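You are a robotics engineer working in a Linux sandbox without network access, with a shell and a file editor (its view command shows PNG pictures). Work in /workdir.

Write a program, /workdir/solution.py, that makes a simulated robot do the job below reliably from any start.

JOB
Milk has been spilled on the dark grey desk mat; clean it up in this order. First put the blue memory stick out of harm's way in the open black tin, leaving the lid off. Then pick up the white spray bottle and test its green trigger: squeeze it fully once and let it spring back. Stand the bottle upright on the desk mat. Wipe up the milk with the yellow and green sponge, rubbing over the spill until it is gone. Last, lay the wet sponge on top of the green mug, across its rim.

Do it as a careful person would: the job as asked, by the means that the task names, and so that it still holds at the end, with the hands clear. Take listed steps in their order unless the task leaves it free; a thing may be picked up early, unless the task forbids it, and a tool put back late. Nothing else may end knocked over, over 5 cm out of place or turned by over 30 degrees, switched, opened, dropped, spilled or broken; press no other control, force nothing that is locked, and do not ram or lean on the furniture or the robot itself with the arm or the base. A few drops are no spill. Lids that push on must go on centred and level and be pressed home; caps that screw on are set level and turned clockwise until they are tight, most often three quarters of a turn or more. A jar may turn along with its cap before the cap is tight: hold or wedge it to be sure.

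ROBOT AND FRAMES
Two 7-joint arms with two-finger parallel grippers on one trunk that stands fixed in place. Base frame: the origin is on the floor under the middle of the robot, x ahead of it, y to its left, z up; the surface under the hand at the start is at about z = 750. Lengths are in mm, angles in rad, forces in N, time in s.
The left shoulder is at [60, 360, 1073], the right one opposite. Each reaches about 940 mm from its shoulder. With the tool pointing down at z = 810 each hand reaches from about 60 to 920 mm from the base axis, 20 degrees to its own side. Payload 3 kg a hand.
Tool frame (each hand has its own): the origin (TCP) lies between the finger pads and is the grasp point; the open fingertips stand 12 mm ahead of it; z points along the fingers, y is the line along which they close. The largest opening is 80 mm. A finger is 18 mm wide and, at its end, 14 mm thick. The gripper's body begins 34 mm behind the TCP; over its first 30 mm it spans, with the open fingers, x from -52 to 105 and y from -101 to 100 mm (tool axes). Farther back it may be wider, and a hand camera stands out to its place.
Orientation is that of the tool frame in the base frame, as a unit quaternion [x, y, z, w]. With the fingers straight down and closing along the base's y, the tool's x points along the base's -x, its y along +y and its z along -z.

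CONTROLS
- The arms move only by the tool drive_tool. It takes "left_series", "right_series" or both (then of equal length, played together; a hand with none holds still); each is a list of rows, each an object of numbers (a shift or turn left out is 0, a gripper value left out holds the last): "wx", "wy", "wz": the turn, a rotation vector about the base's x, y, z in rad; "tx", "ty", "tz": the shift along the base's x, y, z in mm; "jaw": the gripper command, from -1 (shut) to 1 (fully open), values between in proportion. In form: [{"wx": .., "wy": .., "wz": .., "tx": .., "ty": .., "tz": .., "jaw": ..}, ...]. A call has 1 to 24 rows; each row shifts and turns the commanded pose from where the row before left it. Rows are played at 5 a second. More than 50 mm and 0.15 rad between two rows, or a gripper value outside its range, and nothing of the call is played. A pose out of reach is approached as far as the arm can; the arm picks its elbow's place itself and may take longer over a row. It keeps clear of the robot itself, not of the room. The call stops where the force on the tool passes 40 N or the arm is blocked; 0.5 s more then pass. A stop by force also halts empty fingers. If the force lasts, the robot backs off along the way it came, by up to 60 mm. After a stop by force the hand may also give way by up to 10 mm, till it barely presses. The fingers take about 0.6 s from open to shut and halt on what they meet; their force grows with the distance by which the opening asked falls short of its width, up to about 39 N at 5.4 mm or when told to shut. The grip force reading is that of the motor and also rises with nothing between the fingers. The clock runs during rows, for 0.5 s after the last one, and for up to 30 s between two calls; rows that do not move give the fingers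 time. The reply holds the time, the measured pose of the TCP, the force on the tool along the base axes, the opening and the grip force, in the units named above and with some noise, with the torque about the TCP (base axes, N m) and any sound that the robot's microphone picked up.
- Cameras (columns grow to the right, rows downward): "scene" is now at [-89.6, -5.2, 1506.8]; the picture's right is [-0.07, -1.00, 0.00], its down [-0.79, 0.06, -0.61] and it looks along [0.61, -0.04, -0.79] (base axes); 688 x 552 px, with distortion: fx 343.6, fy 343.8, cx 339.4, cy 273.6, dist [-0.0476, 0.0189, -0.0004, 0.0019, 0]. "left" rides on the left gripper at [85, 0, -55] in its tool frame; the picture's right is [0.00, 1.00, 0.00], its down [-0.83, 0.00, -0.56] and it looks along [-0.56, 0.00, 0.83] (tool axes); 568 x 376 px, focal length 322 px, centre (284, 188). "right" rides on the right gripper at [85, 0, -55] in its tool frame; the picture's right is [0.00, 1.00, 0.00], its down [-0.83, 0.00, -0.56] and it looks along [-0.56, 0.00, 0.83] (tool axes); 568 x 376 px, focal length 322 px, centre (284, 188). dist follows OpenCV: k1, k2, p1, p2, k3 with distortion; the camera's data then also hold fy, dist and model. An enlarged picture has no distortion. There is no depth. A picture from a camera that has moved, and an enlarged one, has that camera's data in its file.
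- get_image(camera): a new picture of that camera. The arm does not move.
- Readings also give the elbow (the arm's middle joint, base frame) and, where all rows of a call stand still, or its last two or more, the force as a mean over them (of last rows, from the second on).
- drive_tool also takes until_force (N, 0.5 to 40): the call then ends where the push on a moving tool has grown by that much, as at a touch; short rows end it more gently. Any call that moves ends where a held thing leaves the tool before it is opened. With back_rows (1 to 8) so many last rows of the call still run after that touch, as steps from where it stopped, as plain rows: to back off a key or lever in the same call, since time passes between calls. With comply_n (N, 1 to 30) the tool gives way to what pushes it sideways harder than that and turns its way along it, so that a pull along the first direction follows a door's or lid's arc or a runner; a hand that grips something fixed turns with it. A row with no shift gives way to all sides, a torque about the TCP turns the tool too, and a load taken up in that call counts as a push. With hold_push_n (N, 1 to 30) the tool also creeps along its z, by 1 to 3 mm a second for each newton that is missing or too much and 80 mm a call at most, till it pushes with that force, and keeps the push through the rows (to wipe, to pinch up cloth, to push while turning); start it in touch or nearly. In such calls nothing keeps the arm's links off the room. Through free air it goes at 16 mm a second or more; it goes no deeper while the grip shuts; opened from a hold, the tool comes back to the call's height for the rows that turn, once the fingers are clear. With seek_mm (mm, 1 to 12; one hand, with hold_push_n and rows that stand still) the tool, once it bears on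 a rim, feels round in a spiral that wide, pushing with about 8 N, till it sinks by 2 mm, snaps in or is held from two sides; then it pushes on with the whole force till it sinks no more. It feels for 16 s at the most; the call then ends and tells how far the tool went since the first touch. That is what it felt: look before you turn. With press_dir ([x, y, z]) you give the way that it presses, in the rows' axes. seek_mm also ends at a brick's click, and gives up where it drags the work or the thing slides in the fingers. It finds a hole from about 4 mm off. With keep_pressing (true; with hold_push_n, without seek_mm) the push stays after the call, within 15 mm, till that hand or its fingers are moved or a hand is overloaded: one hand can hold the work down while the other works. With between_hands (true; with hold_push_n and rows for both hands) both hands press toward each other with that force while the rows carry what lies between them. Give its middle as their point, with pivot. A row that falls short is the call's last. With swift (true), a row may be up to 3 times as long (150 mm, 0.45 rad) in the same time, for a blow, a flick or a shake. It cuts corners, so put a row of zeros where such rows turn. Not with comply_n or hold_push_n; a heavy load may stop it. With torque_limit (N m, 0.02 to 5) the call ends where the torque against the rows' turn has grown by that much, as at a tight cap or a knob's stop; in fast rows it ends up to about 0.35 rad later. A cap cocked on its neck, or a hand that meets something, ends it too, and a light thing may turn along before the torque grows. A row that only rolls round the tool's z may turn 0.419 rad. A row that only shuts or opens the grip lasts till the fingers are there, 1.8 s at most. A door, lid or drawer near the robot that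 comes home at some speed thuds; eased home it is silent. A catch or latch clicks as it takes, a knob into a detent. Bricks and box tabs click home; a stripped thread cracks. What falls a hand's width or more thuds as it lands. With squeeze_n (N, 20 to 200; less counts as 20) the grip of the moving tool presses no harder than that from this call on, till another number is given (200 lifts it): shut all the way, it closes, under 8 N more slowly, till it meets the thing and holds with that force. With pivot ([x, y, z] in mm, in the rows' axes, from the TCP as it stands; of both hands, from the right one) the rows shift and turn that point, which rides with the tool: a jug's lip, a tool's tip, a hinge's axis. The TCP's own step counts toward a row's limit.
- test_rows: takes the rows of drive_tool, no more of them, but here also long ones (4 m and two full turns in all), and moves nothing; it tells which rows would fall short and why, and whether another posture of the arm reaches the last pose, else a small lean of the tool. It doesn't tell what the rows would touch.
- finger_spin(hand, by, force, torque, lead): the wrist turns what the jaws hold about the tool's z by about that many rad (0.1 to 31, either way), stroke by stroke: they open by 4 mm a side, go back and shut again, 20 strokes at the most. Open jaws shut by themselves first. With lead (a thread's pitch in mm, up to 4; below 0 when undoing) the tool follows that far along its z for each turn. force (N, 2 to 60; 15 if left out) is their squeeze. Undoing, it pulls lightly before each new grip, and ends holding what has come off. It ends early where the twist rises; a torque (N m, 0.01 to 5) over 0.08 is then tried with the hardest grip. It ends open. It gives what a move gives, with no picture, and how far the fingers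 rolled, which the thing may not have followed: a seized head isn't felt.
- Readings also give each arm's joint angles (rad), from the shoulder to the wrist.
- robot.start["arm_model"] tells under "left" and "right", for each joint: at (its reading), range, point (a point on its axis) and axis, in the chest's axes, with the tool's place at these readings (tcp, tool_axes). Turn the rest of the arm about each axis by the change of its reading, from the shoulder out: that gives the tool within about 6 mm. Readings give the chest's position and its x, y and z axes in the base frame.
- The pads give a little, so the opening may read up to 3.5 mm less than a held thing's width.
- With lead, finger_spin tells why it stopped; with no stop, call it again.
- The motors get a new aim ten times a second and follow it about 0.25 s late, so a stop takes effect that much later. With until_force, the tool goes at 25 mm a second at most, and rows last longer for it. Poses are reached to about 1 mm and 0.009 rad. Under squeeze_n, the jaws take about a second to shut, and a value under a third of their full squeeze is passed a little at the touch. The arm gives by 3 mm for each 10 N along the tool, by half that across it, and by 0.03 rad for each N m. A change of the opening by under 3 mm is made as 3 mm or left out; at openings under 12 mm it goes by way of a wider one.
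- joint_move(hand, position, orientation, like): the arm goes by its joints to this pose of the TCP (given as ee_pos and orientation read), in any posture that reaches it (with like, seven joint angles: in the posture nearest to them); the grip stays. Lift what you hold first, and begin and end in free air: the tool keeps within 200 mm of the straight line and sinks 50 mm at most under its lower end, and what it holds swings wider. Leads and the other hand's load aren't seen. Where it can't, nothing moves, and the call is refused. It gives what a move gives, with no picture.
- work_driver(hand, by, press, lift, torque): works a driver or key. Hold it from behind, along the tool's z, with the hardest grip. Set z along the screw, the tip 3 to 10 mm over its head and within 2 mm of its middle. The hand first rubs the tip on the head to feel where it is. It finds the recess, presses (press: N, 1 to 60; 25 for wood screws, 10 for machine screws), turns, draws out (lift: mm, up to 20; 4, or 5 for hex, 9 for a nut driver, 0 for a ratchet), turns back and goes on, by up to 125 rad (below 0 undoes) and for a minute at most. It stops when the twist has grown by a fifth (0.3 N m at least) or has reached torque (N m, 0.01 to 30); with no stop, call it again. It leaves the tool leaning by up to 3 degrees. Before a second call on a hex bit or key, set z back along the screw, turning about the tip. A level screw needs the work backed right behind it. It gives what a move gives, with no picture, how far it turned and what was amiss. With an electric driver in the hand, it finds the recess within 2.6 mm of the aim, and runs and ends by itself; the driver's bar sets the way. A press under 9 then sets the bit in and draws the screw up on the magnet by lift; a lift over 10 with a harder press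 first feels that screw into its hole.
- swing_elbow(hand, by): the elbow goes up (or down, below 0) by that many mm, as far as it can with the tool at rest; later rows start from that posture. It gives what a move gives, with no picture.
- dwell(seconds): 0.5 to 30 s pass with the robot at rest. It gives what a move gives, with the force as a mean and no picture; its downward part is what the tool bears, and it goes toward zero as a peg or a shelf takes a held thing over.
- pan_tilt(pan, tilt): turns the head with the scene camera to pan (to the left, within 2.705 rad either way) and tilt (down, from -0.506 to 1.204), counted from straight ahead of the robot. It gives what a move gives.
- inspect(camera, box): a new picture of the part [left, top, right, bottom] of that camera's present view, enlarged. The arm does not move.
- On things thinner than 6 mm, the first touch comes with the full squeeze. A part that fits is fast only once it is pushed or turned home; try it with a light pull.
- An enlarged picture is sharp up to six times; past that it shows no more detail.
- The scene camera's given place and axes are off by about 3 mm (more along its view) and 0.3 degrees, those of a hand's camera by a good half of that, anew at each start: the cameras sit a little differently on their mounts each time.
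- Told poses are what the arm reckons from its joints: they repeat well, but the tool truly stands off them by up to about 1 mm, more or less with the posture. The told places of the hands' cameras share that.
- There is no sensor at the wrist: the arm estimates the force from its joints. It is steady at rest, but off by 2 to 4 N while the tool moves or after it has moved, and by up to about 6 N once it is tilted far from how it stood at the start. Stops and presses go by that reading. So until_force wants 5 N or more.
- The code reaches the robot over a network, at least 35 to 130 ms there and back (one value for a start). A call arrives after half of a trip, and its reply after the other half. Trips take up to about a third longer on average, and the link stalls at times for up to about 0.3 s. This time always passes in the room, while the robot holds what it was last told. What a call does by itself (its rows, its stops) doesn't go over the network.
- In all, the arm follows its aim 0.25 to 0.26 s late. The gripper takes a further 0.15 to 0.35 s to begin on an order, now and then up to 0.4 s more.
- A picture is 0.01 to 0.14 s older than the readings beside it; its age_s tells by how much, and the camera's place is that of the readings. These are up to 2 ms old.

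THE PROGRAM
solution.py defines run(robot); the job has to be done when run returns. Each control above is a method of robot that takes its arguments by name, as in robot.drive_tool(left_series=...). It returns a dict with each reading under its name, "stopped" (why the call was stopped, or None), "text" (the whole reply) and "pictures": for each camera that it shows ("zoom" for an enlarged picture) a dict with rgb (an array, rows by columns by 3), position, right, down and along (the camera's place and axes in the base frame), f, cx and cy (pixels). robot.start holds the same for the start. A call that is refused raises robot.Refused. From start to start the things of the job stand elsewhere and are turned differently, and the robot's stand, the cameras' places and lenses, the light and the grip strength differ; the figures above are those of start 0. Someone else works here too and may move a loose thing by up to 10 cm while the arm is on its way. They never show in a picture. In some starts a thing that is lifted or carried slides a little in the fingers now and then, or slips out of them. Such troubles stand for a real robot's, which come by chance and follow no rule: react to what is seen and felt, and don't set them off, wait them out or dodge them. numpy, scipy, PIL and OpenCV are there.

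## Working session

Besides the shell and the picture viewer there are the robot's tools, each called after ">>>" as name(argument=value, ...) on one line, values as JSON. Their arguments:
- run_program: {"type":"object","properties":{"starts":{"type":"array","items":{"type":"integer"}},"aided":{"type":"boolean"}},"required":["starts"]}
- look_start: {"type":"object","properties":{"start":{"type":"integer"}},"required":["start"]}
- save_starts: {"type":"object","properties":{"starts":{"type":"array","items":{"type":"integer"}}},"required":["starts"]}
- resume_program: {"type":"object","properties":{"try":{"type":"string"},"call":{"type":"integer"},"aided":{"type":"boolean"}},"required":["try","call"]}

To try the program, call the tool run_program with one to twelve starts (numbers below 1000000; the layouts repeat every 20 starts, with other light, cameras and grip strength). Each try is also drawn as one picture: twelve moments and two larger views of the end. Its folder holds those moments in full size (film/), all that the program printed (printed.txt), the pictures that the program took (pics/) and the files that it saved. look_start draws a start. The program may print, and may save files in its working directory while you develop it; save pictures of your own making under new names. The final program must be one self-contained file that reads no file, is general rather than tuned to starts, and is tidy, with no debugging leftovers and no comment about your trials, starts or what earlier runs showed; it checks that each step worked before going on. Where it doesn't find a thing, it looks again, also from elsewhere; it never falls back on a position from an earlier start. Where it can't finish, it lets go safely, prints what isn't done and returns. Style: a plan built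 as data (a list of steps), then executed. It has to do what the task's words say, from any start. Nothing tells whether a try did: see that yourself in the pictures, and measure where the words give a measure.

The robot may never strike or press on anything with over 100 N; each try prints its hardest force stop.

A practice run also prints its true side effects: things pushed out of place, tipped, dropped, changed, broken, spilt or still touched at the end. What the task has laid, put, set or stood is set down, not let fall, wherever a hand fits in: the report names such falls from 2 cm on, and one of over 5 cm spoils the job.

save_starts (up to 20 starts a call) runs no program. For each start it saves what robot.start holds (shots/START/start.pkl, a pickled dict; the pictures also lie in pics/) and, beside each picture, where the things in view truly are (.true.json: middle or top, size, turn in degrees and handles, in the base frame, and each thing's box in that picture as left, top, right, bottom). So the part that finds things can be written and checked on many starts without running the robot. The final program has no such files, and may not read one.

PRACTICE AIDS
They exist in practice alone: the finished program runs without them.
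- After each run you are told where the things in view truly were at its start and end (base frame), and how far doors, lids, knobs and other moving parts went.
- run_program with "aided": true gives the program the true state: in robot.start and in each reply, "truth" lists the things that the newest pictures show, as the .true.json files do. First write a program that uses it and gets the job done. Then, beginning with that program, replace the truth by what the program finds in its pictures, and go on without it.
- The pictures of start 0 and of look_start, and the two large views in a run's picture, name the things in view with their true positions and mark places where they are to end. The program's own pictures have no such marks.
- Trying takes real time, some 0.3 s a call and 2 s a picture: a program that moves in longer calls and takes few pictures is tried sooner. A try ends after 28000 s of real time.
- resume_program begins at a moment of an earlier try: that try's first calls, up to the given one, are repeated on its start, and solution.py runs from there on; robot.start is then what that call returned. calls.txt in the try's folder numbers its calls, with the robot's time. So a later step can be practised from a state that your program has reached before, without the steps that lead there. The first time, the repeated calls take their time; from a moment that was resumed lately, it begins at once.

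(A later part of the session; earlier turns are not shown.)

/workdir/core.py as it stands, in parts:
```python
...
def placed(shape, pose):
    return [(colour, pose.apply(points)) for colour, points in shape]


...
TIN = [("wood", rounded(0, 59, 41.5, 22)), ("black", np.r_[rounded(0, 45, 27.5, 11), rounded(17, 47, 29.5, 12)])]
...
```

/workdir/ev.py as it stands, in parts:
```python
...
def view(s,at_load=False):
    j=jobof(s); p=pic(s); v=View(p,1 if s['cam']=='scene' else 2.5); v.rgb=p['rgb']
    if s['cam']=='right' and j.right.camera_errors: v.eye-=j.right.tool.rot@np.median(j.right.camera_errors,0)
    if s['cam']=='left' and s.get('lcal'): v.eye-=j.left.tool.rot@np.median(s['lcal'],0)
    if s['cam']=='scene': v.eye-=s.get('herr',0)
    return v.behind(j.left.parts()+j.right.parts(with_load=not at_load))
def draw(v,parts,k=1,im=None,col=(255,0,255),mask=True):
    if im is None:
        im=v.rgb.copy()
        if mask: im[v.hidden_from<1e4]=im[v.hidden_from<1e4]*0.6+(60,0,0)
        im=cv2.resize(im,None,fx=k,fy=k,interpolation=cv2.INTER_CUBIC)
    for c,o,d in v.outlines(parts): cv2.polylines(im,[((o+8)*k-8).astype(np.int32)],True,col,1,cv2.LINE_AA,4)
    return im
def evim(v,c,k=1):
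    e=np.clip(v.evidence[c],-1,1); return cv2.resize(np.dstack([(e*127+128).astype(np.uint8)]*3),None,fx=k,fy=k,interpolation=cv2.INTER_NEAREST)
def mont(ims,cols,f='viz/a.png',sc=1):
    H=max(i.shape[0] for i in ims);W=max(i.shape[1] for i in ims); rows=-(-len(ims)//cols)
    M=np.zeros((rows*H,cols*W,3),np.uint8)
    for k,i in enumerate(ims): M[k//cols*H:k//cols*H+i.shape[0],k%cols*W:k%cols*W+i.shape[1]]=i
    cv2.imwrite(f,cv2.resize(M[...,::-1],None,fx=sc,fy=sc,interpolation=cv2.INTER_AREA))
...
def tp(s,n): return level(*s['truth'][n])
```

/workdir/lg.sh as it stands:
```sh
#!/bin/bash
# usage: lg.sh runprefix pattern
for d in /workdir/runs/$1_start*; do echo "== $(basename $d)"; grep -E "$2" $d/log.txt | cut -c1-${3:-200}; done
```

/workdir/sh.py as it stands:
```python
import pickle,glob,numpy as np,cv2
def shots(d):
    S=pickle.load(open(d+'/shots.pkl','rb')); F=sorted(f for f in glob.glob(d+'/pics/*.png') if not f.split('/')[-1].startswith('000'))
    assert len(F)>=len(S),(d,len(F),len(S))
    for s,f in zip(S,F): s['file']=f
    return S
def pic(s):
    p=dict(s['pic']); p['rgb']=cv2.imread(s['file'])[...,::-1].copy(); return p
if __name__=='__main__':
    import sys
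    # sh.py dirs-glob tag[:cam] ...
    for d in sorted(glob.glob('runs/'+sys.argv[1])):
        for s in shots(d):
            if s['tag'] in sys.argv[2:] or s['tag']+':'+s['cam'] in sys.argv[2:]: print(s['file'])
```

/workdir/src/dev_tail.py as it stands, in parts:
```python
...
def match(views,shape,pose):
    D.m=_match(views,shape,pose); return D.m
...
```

>>> run_program(starts=[9,13,16,17,18,19,20,21,22,23], aided=true)

```text
start 9: the program ran to its end; ended at 207 s after 130 calls; force stops 0; side effects: none; picture: runs/017_start9/film.png
truly, at the start (base frame, mm): memory stick middle [648.0, -717.0, 754.0], turned 165.0 degrees; tin middle [510.0, -786.0, 758.0], turned 87.0 degrees; spray bottle middle [455.0, -566.0, 885.0], turned 171.0 degrees; spray bottle trigger middle [492.0, -572.0, 975.0], turned to -0.0 degrees (shut 0.0, open 20.0); desk mat middle [554.0, 64.0, 752.0], turned -90.0 degrees; sponge middle [600.0, -330.0, 770.0]; mug middle [627.0, -522.0, 797.0], turned 5.0 degrees; tablet middle [834.0, 95.0, 1000.0], turned -90.0 degrees; down arrow key middle [592.0, -7.0, 777.0], slid to -0.0 (shut 0.0, open 4.0); left arrow key middle [590.0, 12.0, 777.0], slid to -0.0 (shut 0.0, open 4.0); right arrow key middle [594.0, -26.0, 777.0], slid to -0.0 (shut 0.0, open 4.0); up arrow key middle [611.0, -5.0, 777.0], slid to -0.0 (shut 0.0, open 4.0); second control key middle [588.0, 38.0, 777.0], slid to -0.0 (shut 0.0, open 4.0); number pad zero key middle [597.0, -59.0, 777.0], slid to -0.0 (shut 0.0, open 4.0); number pad one key middle [615.0, -48.0, 777.0], slid to -0.0 (shut 0.0, open 4.0); second shift key middle [606.0, 54.0, 777.0], slid to -0.0 (shut 0.0, open 4.0)
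truly, at the end (base frame, mm): memory stick middle [509.0, -782.0, 758.0], turned -3.0 degrees; tin middle [508.0, -781.0, 758.0], turned 87.0 degrees; spray bottle middle [474.0, -37.0, 889.0], turned 0.0 degrees; spray bottle trigger middle [437.0, -37.0, 979.0], turned to -0.0 degrees (shut 0.0, open 20.0); desk mat middle [554.0, 64.0, 752.0], turned -90.0 degrees; sponge middle [610.0, -524.0, 861.0]; mug middle [627.0, -522.0, 797.0], turned 5.0 degrees; system key middle [567.0, 275.0, 777.0], slid to -0.0 (shut 0.0, open 4.0); control key middle [565.0, 299.0, 777.0], slid to -0.0 (shut 0.0, open 4.0); alt key middle [569.0, 252.0, 777.0], slid to -0.0 (shut 0.0, open 4.0); shift key middle [584.0, 291.0, 777.0], slid to -0.0 (shut 0.0, open 4.0); letter z key middle [587.0, 260.0, 777.0], slid to -0.0 (shut 0.0, open 4.0); letter x key middle [589.0, 241.0, 777.0], slid to -0.0 (shut 0.0, open 4.0); letter c key middle [591.0, 222.0, 777.0], slid to -0.0 (shut 0.0, open 4.0); letter a key middle [605.0, 272.0, 777.0], slid to -0.0 (shut 0.0, open 4.0); space key middle [575.0, 180.0, 777.0], slid to -0.0 (shut 0.0, open 4.0)
truly, parts that move: spray bottle trigger turns from 0 (shut) to 20 (open) degrees: -0 at the start, -0 to 20 on the way, -0 at the end; down arrow key slides from 0 (shut) to 4 (open) mm: -0 at the start, -0 to -0 on the way, -0 at the end; left arrow key slides from 0 (shut) to 4 (open) mm: -0 at the start, -0 to -0 on the way, -0 at the end; right arrow key slides from 0 (shut) to 4 (open) mm: -0 at the start, -0 to -0 on the way, -0 at the end; up arrow key slides from 0 (shut) to 4 (open) mm: -0 at the start, -0 to -0 on the way, -0 at the end; second control key slides from 0 (shut) to 4 (open) mm: -0 at the start, -0 to -0 on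 the way, -0 at the end; number pad zero key slides from 0 (shut) to 4 (open) mm: -0 at the start, -0 to -0 on the way, -0 at the end; number pad one key slides from 0 (shut) to 4 (open) mm: -0 at the start, -0 to -0 on the way, -0 at the end
The job is done.

start 13: the program ran to its end; ended at 186 s after 134 calls; force stops 0; side effects: none; picture: runs/017_start13/film.png
truly, at the start (base frame, mm): memory stick middle [648.0, -667.0, 754.0], turned 165.0 degrees; tin middle [414.0, -581.0, 758.0], turned 99.0 degrees; spray bottle middle [510.0, -488.0, 885.0], turned -109.0 degrees; spray bottle trigger middle [522.0, -453.0, 975.0], turned to -0.0 degrees (shut 0.0, open 20.0); desk mat middle [554.0, 114.0, 752.0], turned -90.0 degrees; sponge middle [600.0, -280.0, 770.0]; mug middle [647.0, -470.0, 797.0], turned 175.0 degrees; left mouse button middle [561.0, -157.0, 781.0], slid to -0.0 (shut 0.0, open 1.0); mouse wheel middle [562.0, -171.0, 782.0], turned to -0.0 degrees (shut 0.0, open 360.0); right mouse button middle [562.0, -185.0, 779.0], slid to -0.0 (shut 0.0, open 1.0); computer mouse middle [526.0, -167.0, 774.0], turned -88.0 degrees; number pad enter key middle [611.0, -56.0, 777.0], slid to -0.0 (shut 0.0, open 4.0); number pad full stop key middle [600.0, -38.0, 777.0], slid to -0.0 (shut 0.0, open 4.0); number pad three key middle [619.0, -36.0, 777.0], slid to -0.0 (shut 0.0, open 4.0); number pad zero key middle [597.0, -9.0, 777.0], slid to -0.0 (shut 0.0, open 4.0); number pad two key middle [617.0, -17.0, 777.0], slid to -0.0 (shut 0.0, open 4.0)
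truly, at the end (base frame, mm): memory stick middle [415.0, -589.0, 758.0], turned 10.0 degrees; tin middle [414.0, -581.0, 758.0], turned 98.0 degrees; spray bottle middle [462.0, 18.0, 889.0], turned 0.0 degrees; spray bottle trigger middle [425.0, 17.0, 979.0], turned to -0.0 degrees (shut 0.0, open 20.0); desk mat middle [554.0, 114.0, 752.0], turned -90.0 degrees; sponge middle [664.0, -472.0, 861.0]; mug middle [647.0, -470.0, 797.0], turned 175.0 degrees; system key middle [567.0, 325.0, 777.0], slid to -0.0 (shut 0.0, open 4.0); control key middle [565.0, 349.0, 777.0], slid to -0.0 (shut 0.0, open 4.0); alt key middle [569.0, 302.0, 777.0], slid to -0.0 (shut 0.0, open 4.0); shift key middle [584.0, 341.0, 777.0], slid to -0.0 (shut 0.0, open 4.0); letter z key middle [587.0, 310.0, 777.0], slid to -0.0 (shut 0.0, open 4.0); letter x key middle [589.0, 291.0, 777.0], slid to -0.0 (shut 0.0, open 4.0); letter c key middle [591.0, 272.0, 777.0], slid to -0.0 (shut 0.0, open 4.0); letter a key middle [605.0, 322.0, 777.0], slid to -0.0 (shut 0.0, open 4.0); caps lock key middle [603.0, 348.0, 777.0], slid to -0.0 (shut 0.0, open 4.0)
truly, parts that move: spray bottle trigger turns from 0 (shut) to 20 (open) degrees: -0 at the start, -0 to 20 on the way, -0 at the end; left mouse button slides from 0 (shut) to 1 (open) mm: -0 at the start, -0 to -0 on the way, -0 at the end; mouse wheel turns from 0 (shut) to 360 (open) degrees: -0 at the start, -0 to -0 on the way, -0 at the end; right mouse button slides from 0 (shut) to 1 (open) mm: -0 at the start, -0 to -0 on the way, -0 at the end; number pad enter key slides from 0 (shut) to 4 (open) mm: -0 at the start, -0 to -0 on the way, -0 at the end; number pad full stop key slides from 0 (shut) to 4 (open) mm: -0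 at the start, -0 to -0 on the way, -0 at the end; number pad three key slides from 0 (shut) to 4 (open) mm: -0 at the start, -0 to -0 on the way, -0 at the end; number pad zero key slides from 0 (shut) to 4 (open) mm: -0 at the start, -0 to -0 on the way, -0 at the end
The job is done.

start 16: the program ran to its end; ended at 115 s after 83 calls; force stops 0; side effects: desk sponge was laid on the spill, not wiped over it; picture: runs/017_start16/film.png
truly, at the start (base frame, mm): memory stick middle [648.0, -667.0, 754.0], turned 165.0 degrees; tin middle [434.0, -626.0, 758.0], turned 43.0 degrees; spray bottle middle [437.0, -471.0, 885.0], turned -53.0 degrees; spray bottle trigger middle [415.0, -442.0, 975.0], turned to -0.0 degrees (shut 0.0, open 20.0); desk mat middle [554.0, 114.0, 752.0], turned -90.0 degrees; sponge middle [600.0, -280.0, 770.0]; mug middle [650.0, -445.0, 797.0], turned -176.0 degrees; left mouse button middle [561.0, -157.0, 781.0], slid to -0.0 (shut 0.0, open 1.0); computer mouse middle [526.0, -167.0, 774.0], turned -88.0 degrees; mouse wheel middle [562.0, -171.0, 782.0], turned to -0.0 degrees (shut 0.0, open 360.0); number pad full stop key middle [600.0, -38.0, 777.0], slid to -0.0 (shut 0.0, open 4.0); number pad zero key middle [597.0, -9.0, 777.0], slid to -0.0 (shut 0.0, open 4.0); right mouse button middle [562.0, -185.0, 779.0], slid to -0.0 (shut 0.0, open 1.0); right arrow key middle [594.0, 24.0, 777.0], slid to -0.0 (shut 0.0, open 4.0); number pad enter key middle [611.0, -56.0, 777.0], slid to -0.0 (shut 0.0, open 4.0); down arrow key middle [592.0, 43.0, 777.0], slid to -0.0 (shut 0.0, open 4.0)
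truly, at the end (base frame, mm): memory stick middle [461.0, -53.0, 758.0], turned 1.0 degrees; tin middle [434.0, -626.0, 758.0], turned 43.0 degrees; spray bottle middle [437.0, -471.0, 885.0], turned -53.0 degrees; spray bottle trigger middle [415.0, -442.0, 975.0], turned to -0.0 degrees (shut 0.0, open 20.0); desk mat middle [554.0, 114.0, 752.0], turned -90.0 degrees; sponge middle [600.0, -280.0, 770.0]; mug middle [650.0, -445.0, 797.0], turned -176.0 degrees; computer mouse middle [526.0, -167.0, 774.0], turned -88.0 degrees; left mouse button middle [561.0, -157.0, 781.0], slid to -0.0 (shut 0.0, open 1.0); mouse wheel middle [562.0, -171.0, 782.0], turned to -0.0 degrees (shut 0.0, open 360.0); number pad full stop key middle [600.0, -38.0, 777.0], slid to -0.0 (shut 0.0, open 4.0); number pad zero key middle [597.0, -9.0, 777.0], slid to -0.0 (shut 0.0, open 4.0); number pad enter key middle [611.0, -56.0, 777.0], slid to -0.0 (shut 0.0, open 4.0); right mouse button middle [562.0, -185.0, 779.0], slid to -0.0 (shut 0.0, open 1.0); number pad three key middle [619.0, -36.0, 777.0], slid to -0.0 (shut 0.0, open 4.0); right arrow key middle [594.0, 24.0, 777.0], slid to -0.0 (shut 0.0, open 4.0)
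truly, parts that move: spray bottle trigger turns from 0 (shut) to 20 (open) degrees: -0 at the start, -0 to -0 on the way, -0 at the end; left mouse button slides from 0 (shut) to 1 (open) mm: -0 at the start, -0 to -0 on the way, -0 at the end; mouse wheel turns from 0 (shut) to 360 (open) degrees: -0 at the start, -0 to -0 on the way, -0 at the end; number pad full stop key slides from 0 (shut) to 4 (open) mm: -0 at the start, -0 to -0 on the way, -0 at the end; number pad zero key slides from 0 (shut) to 4 (open) mm: -0 at the start, -0 to -0 on the way, -0 at the end; right mouse button slides from 0 (shut) to 1 (open) mm: -0 at the start, -0 to -0 on the way, -0 at the end; right arrow key slides from 0 (shut) to 4 (open) mm: -0 at the start, -0 to -0 on the way, -0 at the end; number pad enter key slides from 0 (shut) to 4 (open) mm: -0 at the start, -0 to -0 on the way, -0 at the end
Stopped because joint_move was refused: it found no way there; nothing moved. Not done: put the memory stick in the tin; pick up the bottle and squeeze its trigger; let the trigger spring back; stand the bottle on the mat; wipe up the milk; lay the sponge across the mug; stand back and check the result

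start 17: the program ran to its end; ended at 352 s after 242 calls; force stops 0; side effects: none; picture: runs/017_start17/film.png
truly, at the start (base frame, mm): memory stick middle [698.0, -717.0, 754.0], turned 165.0 degrees; tin middle [566.0, -594.0, 758.0], turned 29.0 degrees; spray bottle middle [496.0, -457.0, 885.0], turned 118.0 degrees; spray bottle trigger middle [513.0, -490.0, 975.0], turned to -0.0 degrees (shut 0.0, open 20.0); desk mat middle [604.0, 64.0, 752.0], turned -90.0 degrees; sponge middle [650.0, -330.0, 770.0]; mug middle [686.0, -448.0, 797.0], turned -164.0 degrees; tin lid middle [460.0, -780.0, 751.0], turned -90.0 degrees
truly, at the end (base frame, mm): memory stick middle [564.0, -599.0, 758.0], turned 155.0 degrees; tin middle [566.0, -595.0, 758.0], turned 30.0 degrees; spray bottle middle [511.0, -35.0, 889.0], turned 0.0 degrees; spray bottle trigger middle [474.0, -35.0, 979.0], turned to -0.0 degrees (shut 0.0, open 20.0); desk mat middle [604.0, 64.0, 752.0], turned -90.0 degrees; sponge middle [697.0, -441.0, 861.0]; mug middle [686.0, -448.0, 797.0], turned -164.0 degrees; system key middle [617.0, 275.0, 777.0], slid to -0.0 (shut 0.0, open 4.0); control key middle [615.0, 299.0, 777.0], slid to -0.0 (shut 0.0, open 4.0); alt key middle [619.0, 252.0, 777.0], slid to -0.0 (shut 0.0, open 4.0); shift key middle [634.0, 291.0, 777.0], slid to -0.0 (shut 0.0, open 4.0); letter z key middle [637.0, 260.0, 777.0], slid to -0.0 (shut 0.0, open 4.0); letter x key middle [639.0, 241.0, 777.0], slid to -0.0 (shut 0.0, open 4.0); letter c key middle [641.0, 222.0, 777.0], slid to -0.0 (shut 0.0, open 4.0); space key middle [625.0, 180.0, 777.0], slid to -0.0 (shut 0.0, open 4.0); letter a key middle [655.0, 272.0, 777.0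], slid to -0.0 (shut 0.0, open 4.0)
truly, parts that move: spray bottle trigger turns from 0 (shut) to 20 (open) degrees: -0 at the start, -0 to 20 on the way, -0 at the end; alt key slides from 0 (shut) to 4 (open) mm: -0 at the start, -0 to -0 on the way, -0 at the end; space key slides from 0 (shut) to 4 (open) mm: -0 at the start, -0 to -0 on the way, -0 at the end; system key slides from 0 (shut) to 4 (open) mm: -0 at the start, -0 to -0 on the way, -0 at the end; control key slides from 0 (shut) to 4 (open) mm: -0 at the start, -0 to -0 on the way, -0 at the end; letter c key slides from 0 (shut) to 4 (open) mm: -0 at the start, -0 to -0 on the way, -0 at the end; letter x key slides from 0 (shut) to 4 (open) mm: -0 at the start, -0 to -0 on the way, -0 at the end; letter v key slides from 0 (shut) to 4 (open) mm: -0 at the start, -0 to -0 on the way, -0 at the end
The job is done.

start 18: the program ran to its end; ended at 206 s after 140 calls; force stops 0; side effects: none; picture: runs/017_start18/film.png
truly, at the start (base frame, mm): memory stick middle [698.0, -717.0, 754.0], turned 165.0 degrees; tin middle [483.0, -666.0, 758.0], turned -31.0 degrees; spray bottle middle [518.0, -490.0, 885.0], turned -162.0 degrees; spray bottle trigger middle [553.0, -479.0, 975.0], turned to -0.0 degrees (shut 0.0, open 20.0); desk mat middle [604.0, 64.0, 752.0], turned -90.0 degrees; sponge middle [650.0, -330.0, 770.0]; mug middle [678.0, -509.0, 797.0], turned 1.0 degrees; right arrow key middle [644.0, -26.0, 777.0], slid to -0.0 (shut 0.0, open 4.0); down arrow key middle [642.0, -7.0, 777.0], slid to -0.0 (shut 0.0, open 4.0); tin lid middle [460.0, -780.0, 751.0], turned -90.0 degrees; number pad zero key middle [647.0, -59.0, 777.0], slid to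 -0.0 (shut 0.0, open 4.0); left arrow key middle [640.0, 12.0, 777.0], slid to -0.0 (shut 0.0, open 4.0); number pad full stop key middle [650.0, -88.0, 777.0], slid to -0.0 (shut 0.0, open 4.0); second control key middle [638.0, 38.0, 777.0], slid to -0.0 (shut 0.0, open 4.0); computer mouse middle [576.0, -217.0, 774.0], turned -88.0 degrees; left mouse button middle [611.0, -207.0, 781.0], slid to -0.0 (shut 0.0, open 1.0)
truly, at the end (base frame, mm): memory stick middle [482.0, -664.0, 758.0], turned 60.0 degrees; tin middle [484.0, -665.0, 758.0], turned -30.0 degrees; spray bottle middle [514.0, -33.0, 889.0], turned 0.0 degrees; spray bottle trigger middle [477.0, -33.0, 979.0], turned to -0.0 degrees (shut 0.0, open 20.0); desk mat middle [604.0, 64.0, 752.0], turned -90.0 degrees; sponge middle [659.0, -510.0, 861.0]; mug middle [678.0, -509.0, 797.0], turned 1.0 degrees; system key middle [617.0, 275.0, 777.0], slid to -0.0 (shut 0.0, open 4.0); control key middle [615.0, 299.0, 777.0], slid to -0.0 (shut 0.0, open 4.0); alt key middle [619.0, 251.0, 777.0], slid to -0.0 (shut 0.0, open 4.0); shift key middle [634.0, 291.0, 777.0], slid to -0.0 (shut 0.0, open 4.0); letter z key middle [637.0, 260.0, 777.0], slid to -0.0 (shut 0.0, open 4.0); letter x key middle [639.0, 241.0, 777.0], slid to -0.0 (shut 0.0, open 4.0); letter c key middle [641.0, 222.0, 777.0], slid to -0.0 (shut 0.0, open 4.0); letter a key middle [655.0, 272.0, 777.0], slid to -0.0 (shut 0.0, open 4.0); caps lock key middle [653.0, 298.0, 777.0], slid to -0.0 (shut 0.0, open 4.0)
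truly, parts that move: spray bottle trigger turns from 0 (shut) to 20 (open) degrees: -0 at the start, -0 to 20 on the way, -0 at the end; right arrow key slides from 0 (shut) to 4 (open) mm: -0 at the start, -0 to -0 on the way, -0 at the end; down arrow key slides from 0 (shut) to 4 (open) mm: -0 at the start, -0 to -0 on the way, -0 at the end; number pad zero key slides from 0 (shut) to 4 (open) mm: -0 at the start, -0 to -0 on the way, -0 at the end; left arrow key slides from 0 (shut) to 4 (open) mm: -0 at the start, -0 to -0 on the way, -0 at the end; number pad full stop key slides from 0 (shut) to 4 (open) mm: -0 at the start, -0 to -0 on the way, -0 at the end; second control key slides from 0 (shut) to 4 (open) mm: -0 at the start, -0 to -0 on the way, -0 at the end; left mouse button slides from 0 (shut) to 1 (open) mm: -0 at the start, -0 to -0 on the way, -0 at the end
The job is done.

start 19: the program ran to its end; ended at 191 s after 128 calls; force stops 0; side effects: none; picture: runs/017_start19/film.png
truly, at the start (base frame, mm): memory stick middle [598.0, -667.0, 754.0], turned 165.0 degrees; tin middle [370.0, -539.0, 758.0], turned -172.0 degrees; spray bottle middle [456.0, -431.0, 885.0], turned 46.0 degrees; spray bottle trigger middle [431.0, -457.0, 975.0], turned to -0.0 degrees (shut 0.0, open 20.0); desk mat middle [504.0, 114.0, 752.0], turned -90.0 degrees; sponge middle [550.0, -280.0, 770.0]; mug middle [604.0, -482.0, 797.0], turned -6.0 degrees; number pad zero key middle [547.0, -9.0, 777.0], slid to -0.0 (shut 0.0, open 4.0); number pad full stop key middle [550.0, -38.0, 777.0], slid to -0.0 (shut 0.0, open 4.0); right arrow key middle [544.0, 24.0, 777.0], slid to -0.0 (shut 0.0, open 4.0); number pad enter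 key middle [561.0, -56.0, 777.0], slid to -0.0 (shut 0.0, open 4.0); number pad two key middle [567.0, -17.0, 777.0], slid to -0.0 (shut 0.0, open 4.0); number pad three key middle [569.0, -36.0, 777.0], slid to -0.0 (shut 0.0, open 4.0); number pad one key middle [565.0, 2.0, 777.0], slid to -0.0 (shut 0.0, open 4.0); down arrow key middle [542.0, 43.0, 777.0], slid to -0.0 (shut 0.0, open 4.0); number pad five key middle [586.0, -15.0, 777.0], slid to -0.0 (shut 0.0, open 4.0)
truly, at the end (base frame, mm): memory stick middle [364.0, -539.0, 758.0], turned -82.0 degrees; tin middle [370.0, -539.0, 758.0], turned -172.0 degrees; spray bottle middle [410.0, 18.0, 889.0], turned 0.0 degrees; spray bottle trigger middle [373.0, 18.0, 979.0], turned to -0.0 degrees (shut 0.0, open 20.0); desk mat middle [504.0, 114.0, 752.0], turned -90.0 degrees; sponge middle [588.0, -478.0, 861.0]; mug middle [604.0, -482.0, 797.0], turned -6.0 degrees; system key middle [517.0, 325.0, 777.0], slid to -0.0 (shut 0.0, open 4.0); control key middle [515.0, 349.0, 777.0], slid to -0.0 (shut 0.0, open 4.0); alt key middle [519.0, 302.0, 777.0], slid to -0.0 (shut 0.0, open 4.0); shift key middle [534.0, 341.0, 777.0], slid to -0.0 (shut 0.0, open 4.0); letter z key middle [537.0, 310.0, 777.0], slid to -0.0 (shut 0.0, open 4.0); letter x key middle [539.0, 291.0, 777.0], slid to -0.0 (shut 0.0, open 4.0); letter c key middle [541.0, 272.0, 777.0], slid to -0.0 (shut 0.0, open 4.0); space key middle [525.0, 230.0, 777.0], slid to -0.0 (shut 0.0, open 4.0); letter a key middle [555.0, 322.0, 777.0], slid to -0.0 (shut 0.0, open 4.0)
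truly, parts that move: spray bottle trigger turns from 0 (shut) to 20 (open) degrees: -0 at the start, -0 to 20 on the way, -0 at the end; number pad zero key slides from 0 (shut) to 4 (open) mm: -0 at the start, -0 to -0 on the way, -0 at the end; number pad full stop key slides from 0 (shut) to 4 (open) mm: -0 at the start, -0 to -0 on the way, -0 at the end; right arrow key slides from 0 (shut) to 4 (open) mm: -0 at the start, -0 to -0 on the way, -0 at the end; number pad enter key slides from 0 (shut) to 4 (open) mm: -0 at the start, -0 to -0 on the way, -0 at the end; number pad two key slides from 0 (shut) to 4 (open) mm: -0 at the start, -0 to -0 on the way, -0 at the end; number pad three key slides from 0 (shut) to 4 (open) mm: -0 at the start, -0 to -0 on the way, -0 at the end; number pad one key slides from 0 (shut) to 4 (open) mm: -0 at the start, -0 to -0 on the way, -0 at the end
The job is done.

start 20: the program ran to its end; ended at 197 s after 137 calls; force stops 0; side effects: none; picture: runs/017_start20/film.png
truly, at the start (base frame, mm): memory stick middle [648.0, -717.0, 754.0], turned 165.0 degrees; tin middle [450.0, -616.0, 758.0], turned -18.0 degrees; spray bottle middle [493.0, -474.0, 885.0], turned 167.0 degrees; spray bottle trigger middle [529.0, -482.0, 975.0], turned to -0.0 degrees (shut 0.0, open 20.0); desk mat middle [554.0, 64.0, 752.0], turned -90.0 degrees; sponge middle [600.0, -330.0, 770.0]; mug middle [648.0, -465.0, 797.0], turned 97.0 degrees; right arrow key middle [594.0, -26.0, 777.0], slid to -0.0 (shut 0.0, open 4.0); down arrow key middle [592.0, -7.0, 777.0], slid to -0.0 (shut 0.0, open 4.0); number pad zero key middle [597.0, -59.0, 777.0], slid to -0.0 (shut 0.0, open 4.0); number pad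 one key middle [615.0, -48.0, 777.0], slid to -0.0 (shut 0.0, open 4.0); up arrow key middle [611.0, -5.0, 777.0], slid to -0.0 (shut 0.0, open 4.0); left arrow key middle [590.0, 12.0, 777.0], slid to -0.0 (shut 0.0, open 4.0); number pad two key middle [617.0, -67.0, 777.0], slid to -0.0 (shut 0.0, open 4.0); number pad four key middle [634.0, -46.0, 777.0], slid to -0.0 (shut 0.0, open 4.0); number pad full stop key middle [600.0, -88.0, 777.0], slid to -0.0 (shut 0.0, open 4.0)
truly, at the end (base frame, mm): memory stick middle [452.0, -610.0, 764.0], turned 38.0 degrees; tin middle [449.0, -617.0, 758.0], turned -20.0 degrees; spray bottle middle [465.0, -36.0, 889.0], turned 0.0 degrees; spray bottle trigger middle [428.0, -36.0, 979.0], turned to -0.0 degrees (shut 0.0, open 20.0); desk mat middle [554.0, 64.0, 752.0], turned -90.0 degrees; sponge middle [647.0, -482.0, 861.0]; mug middle [648.0, -465.0, 797.0], turned 97.0 degrees; system key middle [567.0, 275.0, 777.0], slid to -0.0 (shut 0.0, open 4.0); control key middle [565.0, 299.0, 777.0], slid to -0.0 (shut 0.0, open 4.0); alt key middle [569.0, 252.0, 777.0], slid to -0.0 (shut 0.0, open 4.0); shift key middle [584.0, 291.0, 777.0], slid to -0.0 (shut 0.0, open 4.0); letter z key middle [587.0, 260.0, 777.0], slid to -0.0 (shut 0.0, open 4.0); letter x key middle [589.0, 241.0, 777.0], slid to -0.0 (shut 0.0, open 4.0); letter c key middle [591.0, 222.0, 777.0], slid to -0.0 (shut 0.0, open 4.0); space key middle [575.0, 180.0, 777.0], slid to -0.0 (shut 0.0, open 4.0); letter a key middle [605.0, 272.0, 777.0], slid to -0.0 (shut 0.0, open 4.0)
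truly, parts that move: spray bottle trigger turns from 0 (shut) to 20 (open) degrees: -0 at the start, -0 to 20 on the way, -0 at the end; right arrow key slides from 0 (shut) to 4 (open) mm: -0 at the start, -0 to -0 on the way, -0 at the end; down arrow key slides from 0 (shut) to 4 (open) mm: -0 at the start, -0 to -0 on the way, -0 at the end; number pad zero key slides from 0 (shut) to 4 (open) mm: -0 at the start, -0 to -0 on the way, -0 at the end; number pad one key slides from 0 (shut) to 4 (open) mm: -0 at the start, -0 to -0 on the way, -0 at the end; up arrow key slides from 0 (shut) to 4 (open) mm: -0 at the start, -0 to -0 on the way, -0 at the end; left arrow key slides from 0 (shut) to 4 (open) mm: -0 at the start, -0 to -0 on the way, -0 at the end; number pad two key slides from 0 (shut) to 4 (open) mm: -0 at the start, -0 to -0 on the way, -0 at the end
The job is done.

start 21: the program ran to its end; ended at 183 s after 131 calls; force stops 0; side effects: none; picture: runs/017_start21/film.png
truly, at the start (base frame, mm): memory stick middle [698.0, -717.0, 754.0], turned 165.0 degrees; tin middle [551.0, -604.0, 758.0], turned -30.0 degrees; spray bottle middle [470.0, -476.0, 885.0], turned 106.0 degrees; spray bottle trigger middle [480.0, -512.0, 975.0], turned to -0.0 degrees (shut 0.0, open 20.0); desk mat middle [604.0, 64.0, 752.0], turned -90.0 degrees; sponge middle [650.0, -330.0, 770.0]; mug middle [599.0, -459.0, 797.0], turned -177.0 degrees; down arrow key middle [642.0, -7.0, 777.0], slid to -0.0 (shut 0.0, open 4.0); left arrow key middle [640.0, 12.0, 777.0], slid to -0.0 (shut 0.0, open 4.0); right arrow key middle [644.0, -26.0, 777.0], slid to -0.0 (shut 0.0, open 4.0); second control key middle [638.0, 38.0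, 777.0], slid to -0.0 (shut 0.0, open 4.0); number pad zero key middle [647.0, -59.0, 777.0], slid to -0.0 (shut 0.0, open 4.0); up arrow key middle [661.0, -5.0, 777.0], slid to -0.0 (shut 0.0, open 4.0); menu key middle [636.0, 62.0, 777.0], slid to -0.0 (shut 0.0, open 4.0); number pad one key middle [665.0, -48.0, 777.0], slid to -0.0 (shut 0.0, open 4.0); second shift key middle [656.0, 54.0, 777.0], slid to -0.0 (shut 0.0, open 4.0)
truly, at the end (base frame, mm): memory stick middle [558.0, -607.0, 758.0], turned 61.0 degrees; tin middle [551.0, -604.0, 758.0], turned -29.0 degrees; spray bottle middle [523.0, -35.0, 889.0], turned 0.0 degrees; spray bottle trigger middle [486.0, -35.0, 979.0], turned to -0.0 degrees (shut 0.0, open 20.0); desk mat middle [604.0, 64.0, 752.0], turned -90.0 degrees; sponge middle [618.0, -456.0, 861.0]; mug middle [599.0, -459.0, 797.0], turned -177.0 degrees; system key middle [617.0, 275.0, 777.0], slid to -0.0 (shut 0.0, open 4.0); control key middle [615.0, 299.0, 777.0], slid to -0.0 (shut 0.0, open 4.0); alt key middle [619.0, 252.0, 777.0], slid to -0.0 (shut 0.0, open 4.0); shift key middle [634.0, 291.0, 777.0], slid to -0.0 (shut 0.0, open 4.0); letter z key middle [637.0, 260.0, 777.0], slid to -0.0 (shut 0.0, open 4.0); letter x key middle [639.0, 241.0, 777.0], slid to -0.0 (shut 0.0, open 4.0); letter c key middle [641.0, 222.0, 777.0], slid to -0.0 (shut 0.0, open 4.0); space key middle [625.0, 180.0, 777.0], slid to -0.0 (shut 0.0, open 4.0); letter a key middle [655.0, 272.0, 777.0], slid to -0.0 (shut 0.0, open 4.0)
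truly, parts that move: spray bottle trigger turns from 0 (shut) to 20 (open) degrees: -0 at the start, -0 to 20 on the way, -0 at the end; down arrow key slides from 0 (shut) to 4 (open) mm: -0 at the start, -0 to -0 on the way, -0 at the end; left arrow key slides from 0 (shut) to 4 (open) mm: -0 at the start, -0 to -0 on the way, -0 at the end; right arrow key slides from 0 (shut) to 4 (open) mm: -0 at the start, -0 to -0 on the way, -0 at the end; second control key slides from 0 (shut) to 4 (open) mm: -0 at the start, -0 to -0 on the way, -0 at the end; number pad zero key slides from 0 (shut) to 4 (open) mm: -0 at the start, -0 to -0 on the way, -0 at the end; up arrow key slides from 0 (shut) to 4 (open) mm: -0 at the start, -0 to -0 on the way, -0 at the end; menu key slides from 0 (shut) to 4 (open) mm: -0 at the start, -0 to -0 on the way, -0 at the end
The job is done.

start 22: the program ran to its end; ended at 193 s after 135 calls; force stops 0; side effects: none; picture: runs/017_start22/film.png
truly, at the start (base frame, mm): memory stick middle [648.0, -667.0, 754.0], turned 165.0 degrees; tin middle [489.0, -516.0, 758.0], turned 32.0 degrees; spray bottle middle [384.0, -407.0, 885.0], turned 97.0 degrees; spray bottle trigger middle [388.0, -443.0, 975.0], turned to -0.0 degrees (shut 0.0, open 20.0); desk mat middle [554.0, 114.0, 752.0], turned -90.0 degrees; sponge middle [600.0, -280.0, 770.0]; mug middle [645.0, -415.0, 797.0], turned -82.0 degrees; tablet middle [835.0, 145.0, 1000.0], turned -90.0 degrees; pen middle [796.0, -173.0, 912.0], turned -2.0 degrees; headphone level knob middle [778.0, -33.0, 823.0], turned to 0.0 degrees (shut 0.0, open 270.0); audio interface power switch middle [782.0, 22.0, 821.0], turned to 12.0 degrees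 (shut -12.0, open 12.0); number pad slash key middle [674.0, -12.0, 779.0], slid to -0.0 (shut 0.0, open 4.0); number pad eight key middle [655.0, -14.0, 778.0], slid to -0.0 (shut 0.0, open 4.0); number pad number lock key middle [672.0, 7.0, 779.0], slid to -0.0 (shut 0.0, open 4.0); number pad star key middle [675.0, -31.0, 779.0], slid to -0.0 (shut 0.0, open 4.0); number pad seven key middle [653.0, 5.0, 778.0], slid to -0.0 (shut 0.0, open 4.0)
truly, at the end (base frame, mm): memory stick middle [497.0, -511.0, 758.0], turned 123.0 degrees; tin middle [489.0, -516.0, 758.0], turned 32.0 degrees; spray bottle middle [465.0, 9.0, 889.0], turned 0.0 degrees; spray bottle trigger middle [428.0, 9.0, 979.0], turned to -0.0 degrees (shut 0.0, open 20.0); desk mat middle [554.0, 114.0, 752.0], turned -90.0 degrees; sponge middle [645.0, -399.0, 861.0]; mug middle [645.0, -415.0, 797.0], turned -82.0 degrees; system key middle [567.0, 325.0, 777.0], slid to -0.0 (shut 0.0, open 4.0); alt key middle [569.0, 301.0, 777.0], slid to -0.0 (shut 0.0, open 4.0); control key middle [565.0, 349.0, 777.0], slid to -0.0 (shut 0.0, open 4.0); shift key middle [584.0, 341.0, 777.0], slid to -0.0 (shut 0.0, open 4.0); letter z key middle [587.0, 310.0, 777.0], slid to -0.0 (shut 0.0, open 4.0); letter x key middle [589.0, 291.0, 777.0], slid to -0.0 (shut 0.0, open 4.0); letter c key middle [591.0, 272.0, 777.0], slid to -0.0 (shut 0.0, open 4.0); space key middle [575.0, 230.0, 777.0], slid to -0.0 (shut 0.0, open 4.0); letter v key middle [592.0, 253.0, 777.0], slid to -0.0 (shut 0.0, open 4.0)
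truly, parts that move: spray bottle trigger turns from 0 (shut) to 20 (open) degrees: -0 at the start, -0 to 20 on the way, -0 at the end; headphone level knob turns from 0 (shut) to 270 (open) degrees: 0 at the start, 0 to 0 on the way, 0 at the end; audio interface power switch turns from -12 (shut) to 12 (open) degrees: 12 at the start, 12 to 12 on the way, 12 at the end; number pad slash key slides from 0 (shut) to 4 (open) mm: -0 at the start, -0 to -0 on the way, -0 at the end; number pad eight key slides from 0 (shut) to 4 (open) mm: -0 at the start, -0 to -0 on the way, -0 at the end; number pad number lock key slides from 0 (shut) to 4 (open) mm: -0 at the start, -0 to -0 on the way, -0 at the end; number pad star key slides from 0 (shut) to 4 (open) mm: -0 at the start, -0 to -0 on the way, -0 at the end; number pad seven key slides from 0 (shut) to 4 (open) mm: -0 at the start, -0 to -0 on the way, -0 at the end
The job is done.

start 23: the program ran to its end; ended at 203 s after 132 calls; force stops 0; side effects: none; picture: runs/017_start23/film.png
truly, at the start (base frame, mm): memory stick middle [748.0, -667.0, 754.0], turned 165.0 degrees; tin middle [591.0, -737.0, 758.0], turned 120.0 degrees; spray bottle middle [543.0, -479.0, 885.0], turned -30.0 degrees; spray bottle trigger middle [511.0, -460.0, 975.0], turned to -0.0 degrees (shut 0.0, open 20.0); desk mat middle [654.0, 114.0, 752.0], turned -90.0 degrees; sponge middle [700.0, -280.0, 770.0]; mug middle [729.0, -391.0, 797.0], turned -172.0 degrees; battery pack middle [185.0, -885.0, 785.0], turned 166.0 degrees; battery pack middle [340.0, -870.0, 785.0], turned 173.0 degrees; battery pack middle [285.0, -925.0, 785.0], turned -156.0 degrees; charger switch middle [208.0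, -1025.0, 792.0], turned to -12.0 degrees (shut -12.0, open 12.0); computer mouse middle [626.0, -167.0, 774.0], turned -88.0 degrees; left mouse button middle [661.0, -157.0, 781.0], slid to -0.0 (shut 0.0, open 1.0); battery charger middle [250.0, -1050.0, 770.0], turned 180.0 degrees; mouse wheel middle [662.0, -171.0, 782.0], turned to -0.0 degrees (shut 0.0, open 360.0); number pad zero key middle [697.0, -9.0, 777.0], slid to -0.0 (shut 0.0, open 4.0)
truly, at the end (base frame, mm): memory stick middle [595.0, -749.0, 758.0], turned 35.0 degrees; tin middle [591.0, -737.0, 758.0], turned 120.0 degrees; spray bottle middle [570.0, 16.0, 889.0], turned 0.0 degrees; spray bottle trigger middle [534.0, 16.0, 979.0], turned to -0.0 degrees (shut 0.0, open 20.0); desk mat middle [654.0, 114.0, 752.0], turned -90.0 degrees; sponge middle [747.0, -386.0, 861.0]; mug middle [729.0, -391.0, 797.0], turned -172.0 degrees; system key middle [667.0, 325.0, 777.0], slid to -0.0 (shut 0.0, open 4.0); control key middle [665.0, 349.0, 777.0], slid to -0.0 (shut 0.0, open 4.0); alt key middle [669.0, 302.0, 777.0], slid to -0.0 (shut 0.0, open 4.0); shift key middle [684.0, 341.0, 777.0], slid to -0.0 (shut 0.0, open 4.0); letter z key middle [687.0, 310.0, 777.0], slid to -0.0 (shut 0.0, open 4.0); letter x key middle [689.0, 291.0, 777.0], slid to -0.0 (shut 0.0, open 4.0); letter c key middle [691.0, 272.0, 777.0], slid to -0.0 (shut 0.0, open 4.0); letter a key middle [705.0, 322.0, 777.0], slid to -0.0 (shut 0.0, open 4.0); caps lock key middle [703.0, 348.0, 777.0], slid to -0.0 (shut 0.0, open 4.0)
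truly, parts that move: spray bottle trigger turns from 0 (shut) to 20 (open) degrees: -0 at the start, -0 to 20 on the way, -0 at the end; charger switch turns from -12 (shut) to 12 (open) degrees: -12 at the start, -12 to -12 on the way, -12 at the end; left mouse button slides from 0 (shut) to 1 (open) mm: -0 at the start, -0 to -0 on the way, -0 at the end; mouse wheel turns from 0 (shut) to 360 (open) degrees: -0 at the start, -0 to -0 on the way, -0 at the end; number pad zero key slides from 0 (shut) to 4 (open) mm: -0 at the start, -0 to -0 on the way, -0 at the end; space key slides from 0 (shut) to 4 (open) mm: -0 at the start, -0 to -0 on the way, -0 at the end; second alt key slides from 0 (shut) to 4 (open) mm: -0 at the start, -0 to -0 on the way, -0 at the end; alt key slides from 0 (shut) to 4 (open) mm: -0 at the start, -0 to -0 on the way, -0 at the end
The job is done.
```

```bash
cd /workdir; ./lg.sh 017 'SETBACK|MOVED|CRASH|NOTFOUND|SOUND' 150 | uniq -c -f1 | head -70
```

```text
      1 == 017_start13
      1  41 MOVED stick [ 415. -590.  762.] -> [ 415. -589.  758.] -1.4 tilt 90
      1  78 MOVED bottle [469.5  17.  755. ] -> [464.5  18.  754. ] 3.14 tilt 0
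      1  81 SETBACK there is no room for the hand
      1 == 017_start16
      1  37 find tin 30 ev 0.49 5996 NOTFOUND
      1  37 SETBACK the tin is not to be seen
      1  49 find tin 30 ev 0.56 6034 NOTFOUND
      1  49 SETBACK the tin is not to be seen
      1  63 find tin 30 ev 0.56 5995 NOTFOUND
      1  63 SETBACK the tin is not to be seen
      6  66 SETBACK joint_move was refused: it found no way there; nothing moved
      1 == 017_start17
      1  37 find tin 30 ev 0.43 6915 NOTFOUND
      1  37 SETBACK the tin is not to be seen
      1  51 find tin 30 ev 0.42 6878 NOTFOUND
      1  51 SETBACK the tin is not to be seen
      1  65 find tin 30 ev 0.43 6819 NOTFOUND
      1  65 SETBACK the tin is not to be seen
      1  79 find tin 30 ev 0.47 7025 NOTFOUND
      1  79 SETBACK the tin is not to be seen
      1  93 find tin 30 ev 0.47 7059 NOTFOUND
      1  93 SETBACK the tin is not to be seen
      1 107 find tin 30 ev 0.42 6724 NOTFOUND
      1 107 SETBACK the tin is not to be seen
      1 121 find tin 30 ev 0.45 6732 NOTFOUND
      1 121 SETBACK the tin is not to be seen
      1 135 find tin 30 ev 0.42 6803 NOTFOUND
      1 135 SETBACK the tin is not to be seen
      1 153 MOVED stick [ 563. -601.  770.] -> [ 564. -599.  758.] 1.13 tilt 90
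      1 190 MOVED bottle [516.5 -35.  755. ] -> [512.5 -35.  754. ] 3.14 tilt 0
      1 == 017_start18
      1  35 find tin 30 ev 0.48 6383 NOTFOUND
      1  35 SETBACK the tin is not to be seen
      1  88 MOVED bottle [519.5 -33.  755. ] -> [515.5 -33.  754. ] 3.14 tilt 0
      1 == 017_start19
      1  78 MOVED bottle [416.5  17.  755. ] -> [411.5  18.  754. ] 3.14 tilt 0
      1 == 017_start20
      1  36 find tin 30 ev 0.55 6514 NOTFOUND
      1  36 SETBACK the tin is not to be seen
      1 == 017_start21
      1  42 MOVED stick [ 558. -608.  770.] -> [ 558. -607.  758.] -0.51 tilt 90
      1 == 017_start22
      1  42 MOVED stick [ 498. -511.  767.] -> [ 497. -511.  758.] 0.58 tilt 90
      1 == 017_start23
      1  16 find bottle None ev 0.34 22246 NOTFOUND
      1  16 find sponge None ev 0.31 12336 NOTFOUND
      1  45 MOVED stick [ 590. -732.  772.] -> [ 595. -749.  758.] -0.96 tilt 90
      1  94 MOVED sponge [ 700. -280.  770.] -> [ 704. -280.  771.] 1.57 tilt None
      1 == 017_start9
      1  16 find sponge None ev 0.00 12427 NOTFOUND
      1  44 MOVED tin [ 510. -786.  750.] -> [ 510. -781.  750.] 1.52 tilt 0
      1  45 MOVED stick [ 512. -781.  765.] -> [ 509. -782.  758.] -1.62 tilt 90
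```

```bash
cd /workdir && cat > t17.py <<'E'
from ev import *
ims=[]
for st,n in ((16,37),(17,37),(18,35),(20,36),(19,None),(23,None)):
    S=shots('runs/017_start%d'%st)
    s=[s for s in S if s['cam']=='right' and s['held']=='stick'][1]
    v=view(s); t=tp(s,'tin'); print(st,s['n'],match([v],TIN,t),[match([v],[p],t) for p in TIN])
    ims+=[draw(v,placed(TIN,t))[60:,100:468],evim(v,'wood')[60:,100:468],evim(v,'black')[60:,100:468]]
mont(ims,6,sc=0.85)
E
python t17.py
```

```text
16 35 (np.float64(0.48157598144563535), np.float64(5912.604419580853)) [(np.float64(-0.5696828463298534), np.float64(6299.869402846791)), (np.float64(0.9576663046784505), np.float64(3092.1823597855077))]
17 35 (np.float64(0.4423063359246809), np.float64(6861.2227314800775)) [(np.float64(-0.6592061405817284), np.float64(7080.227866400188)), (np.float64(0.958592844390994), np.float64(3829.205652142563))]
18 33 (np.float64(0.3011962518353711), np.float64(6836.299389355687)) [(np.float64(-0.7846835405745622), np.float64(7252.479493230356)), (np.float64(0.9053789308273763), np.float64(3839.2751111647053))]
20 34 (np.float64(0.49229620559086584), np.float64(6397.384001145353)) [(np.float64(-0.5681559026455018), np.float64(6730.239170732894)), (np.float64(0.9135377702284389), np.float64(3499.2568675340985))]
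19 35 (np.float64(0.7626110319051308), np.float64(6928.547683247294)) [(np.float64(-0.5503902353828706), np.float64(7379.6539126037005)), (np.float64(0.9684496757910143), np.float64(4500.802880892897))]
23 39 (np.float64(0.5327566506302481), np.float64(5854.527494571831)) [(np.float64(-0.34139356283371436), np.float64(5980.438478900778)), (np.float64(0.5446625923862584), np.float64(4623.19480133674))]
```

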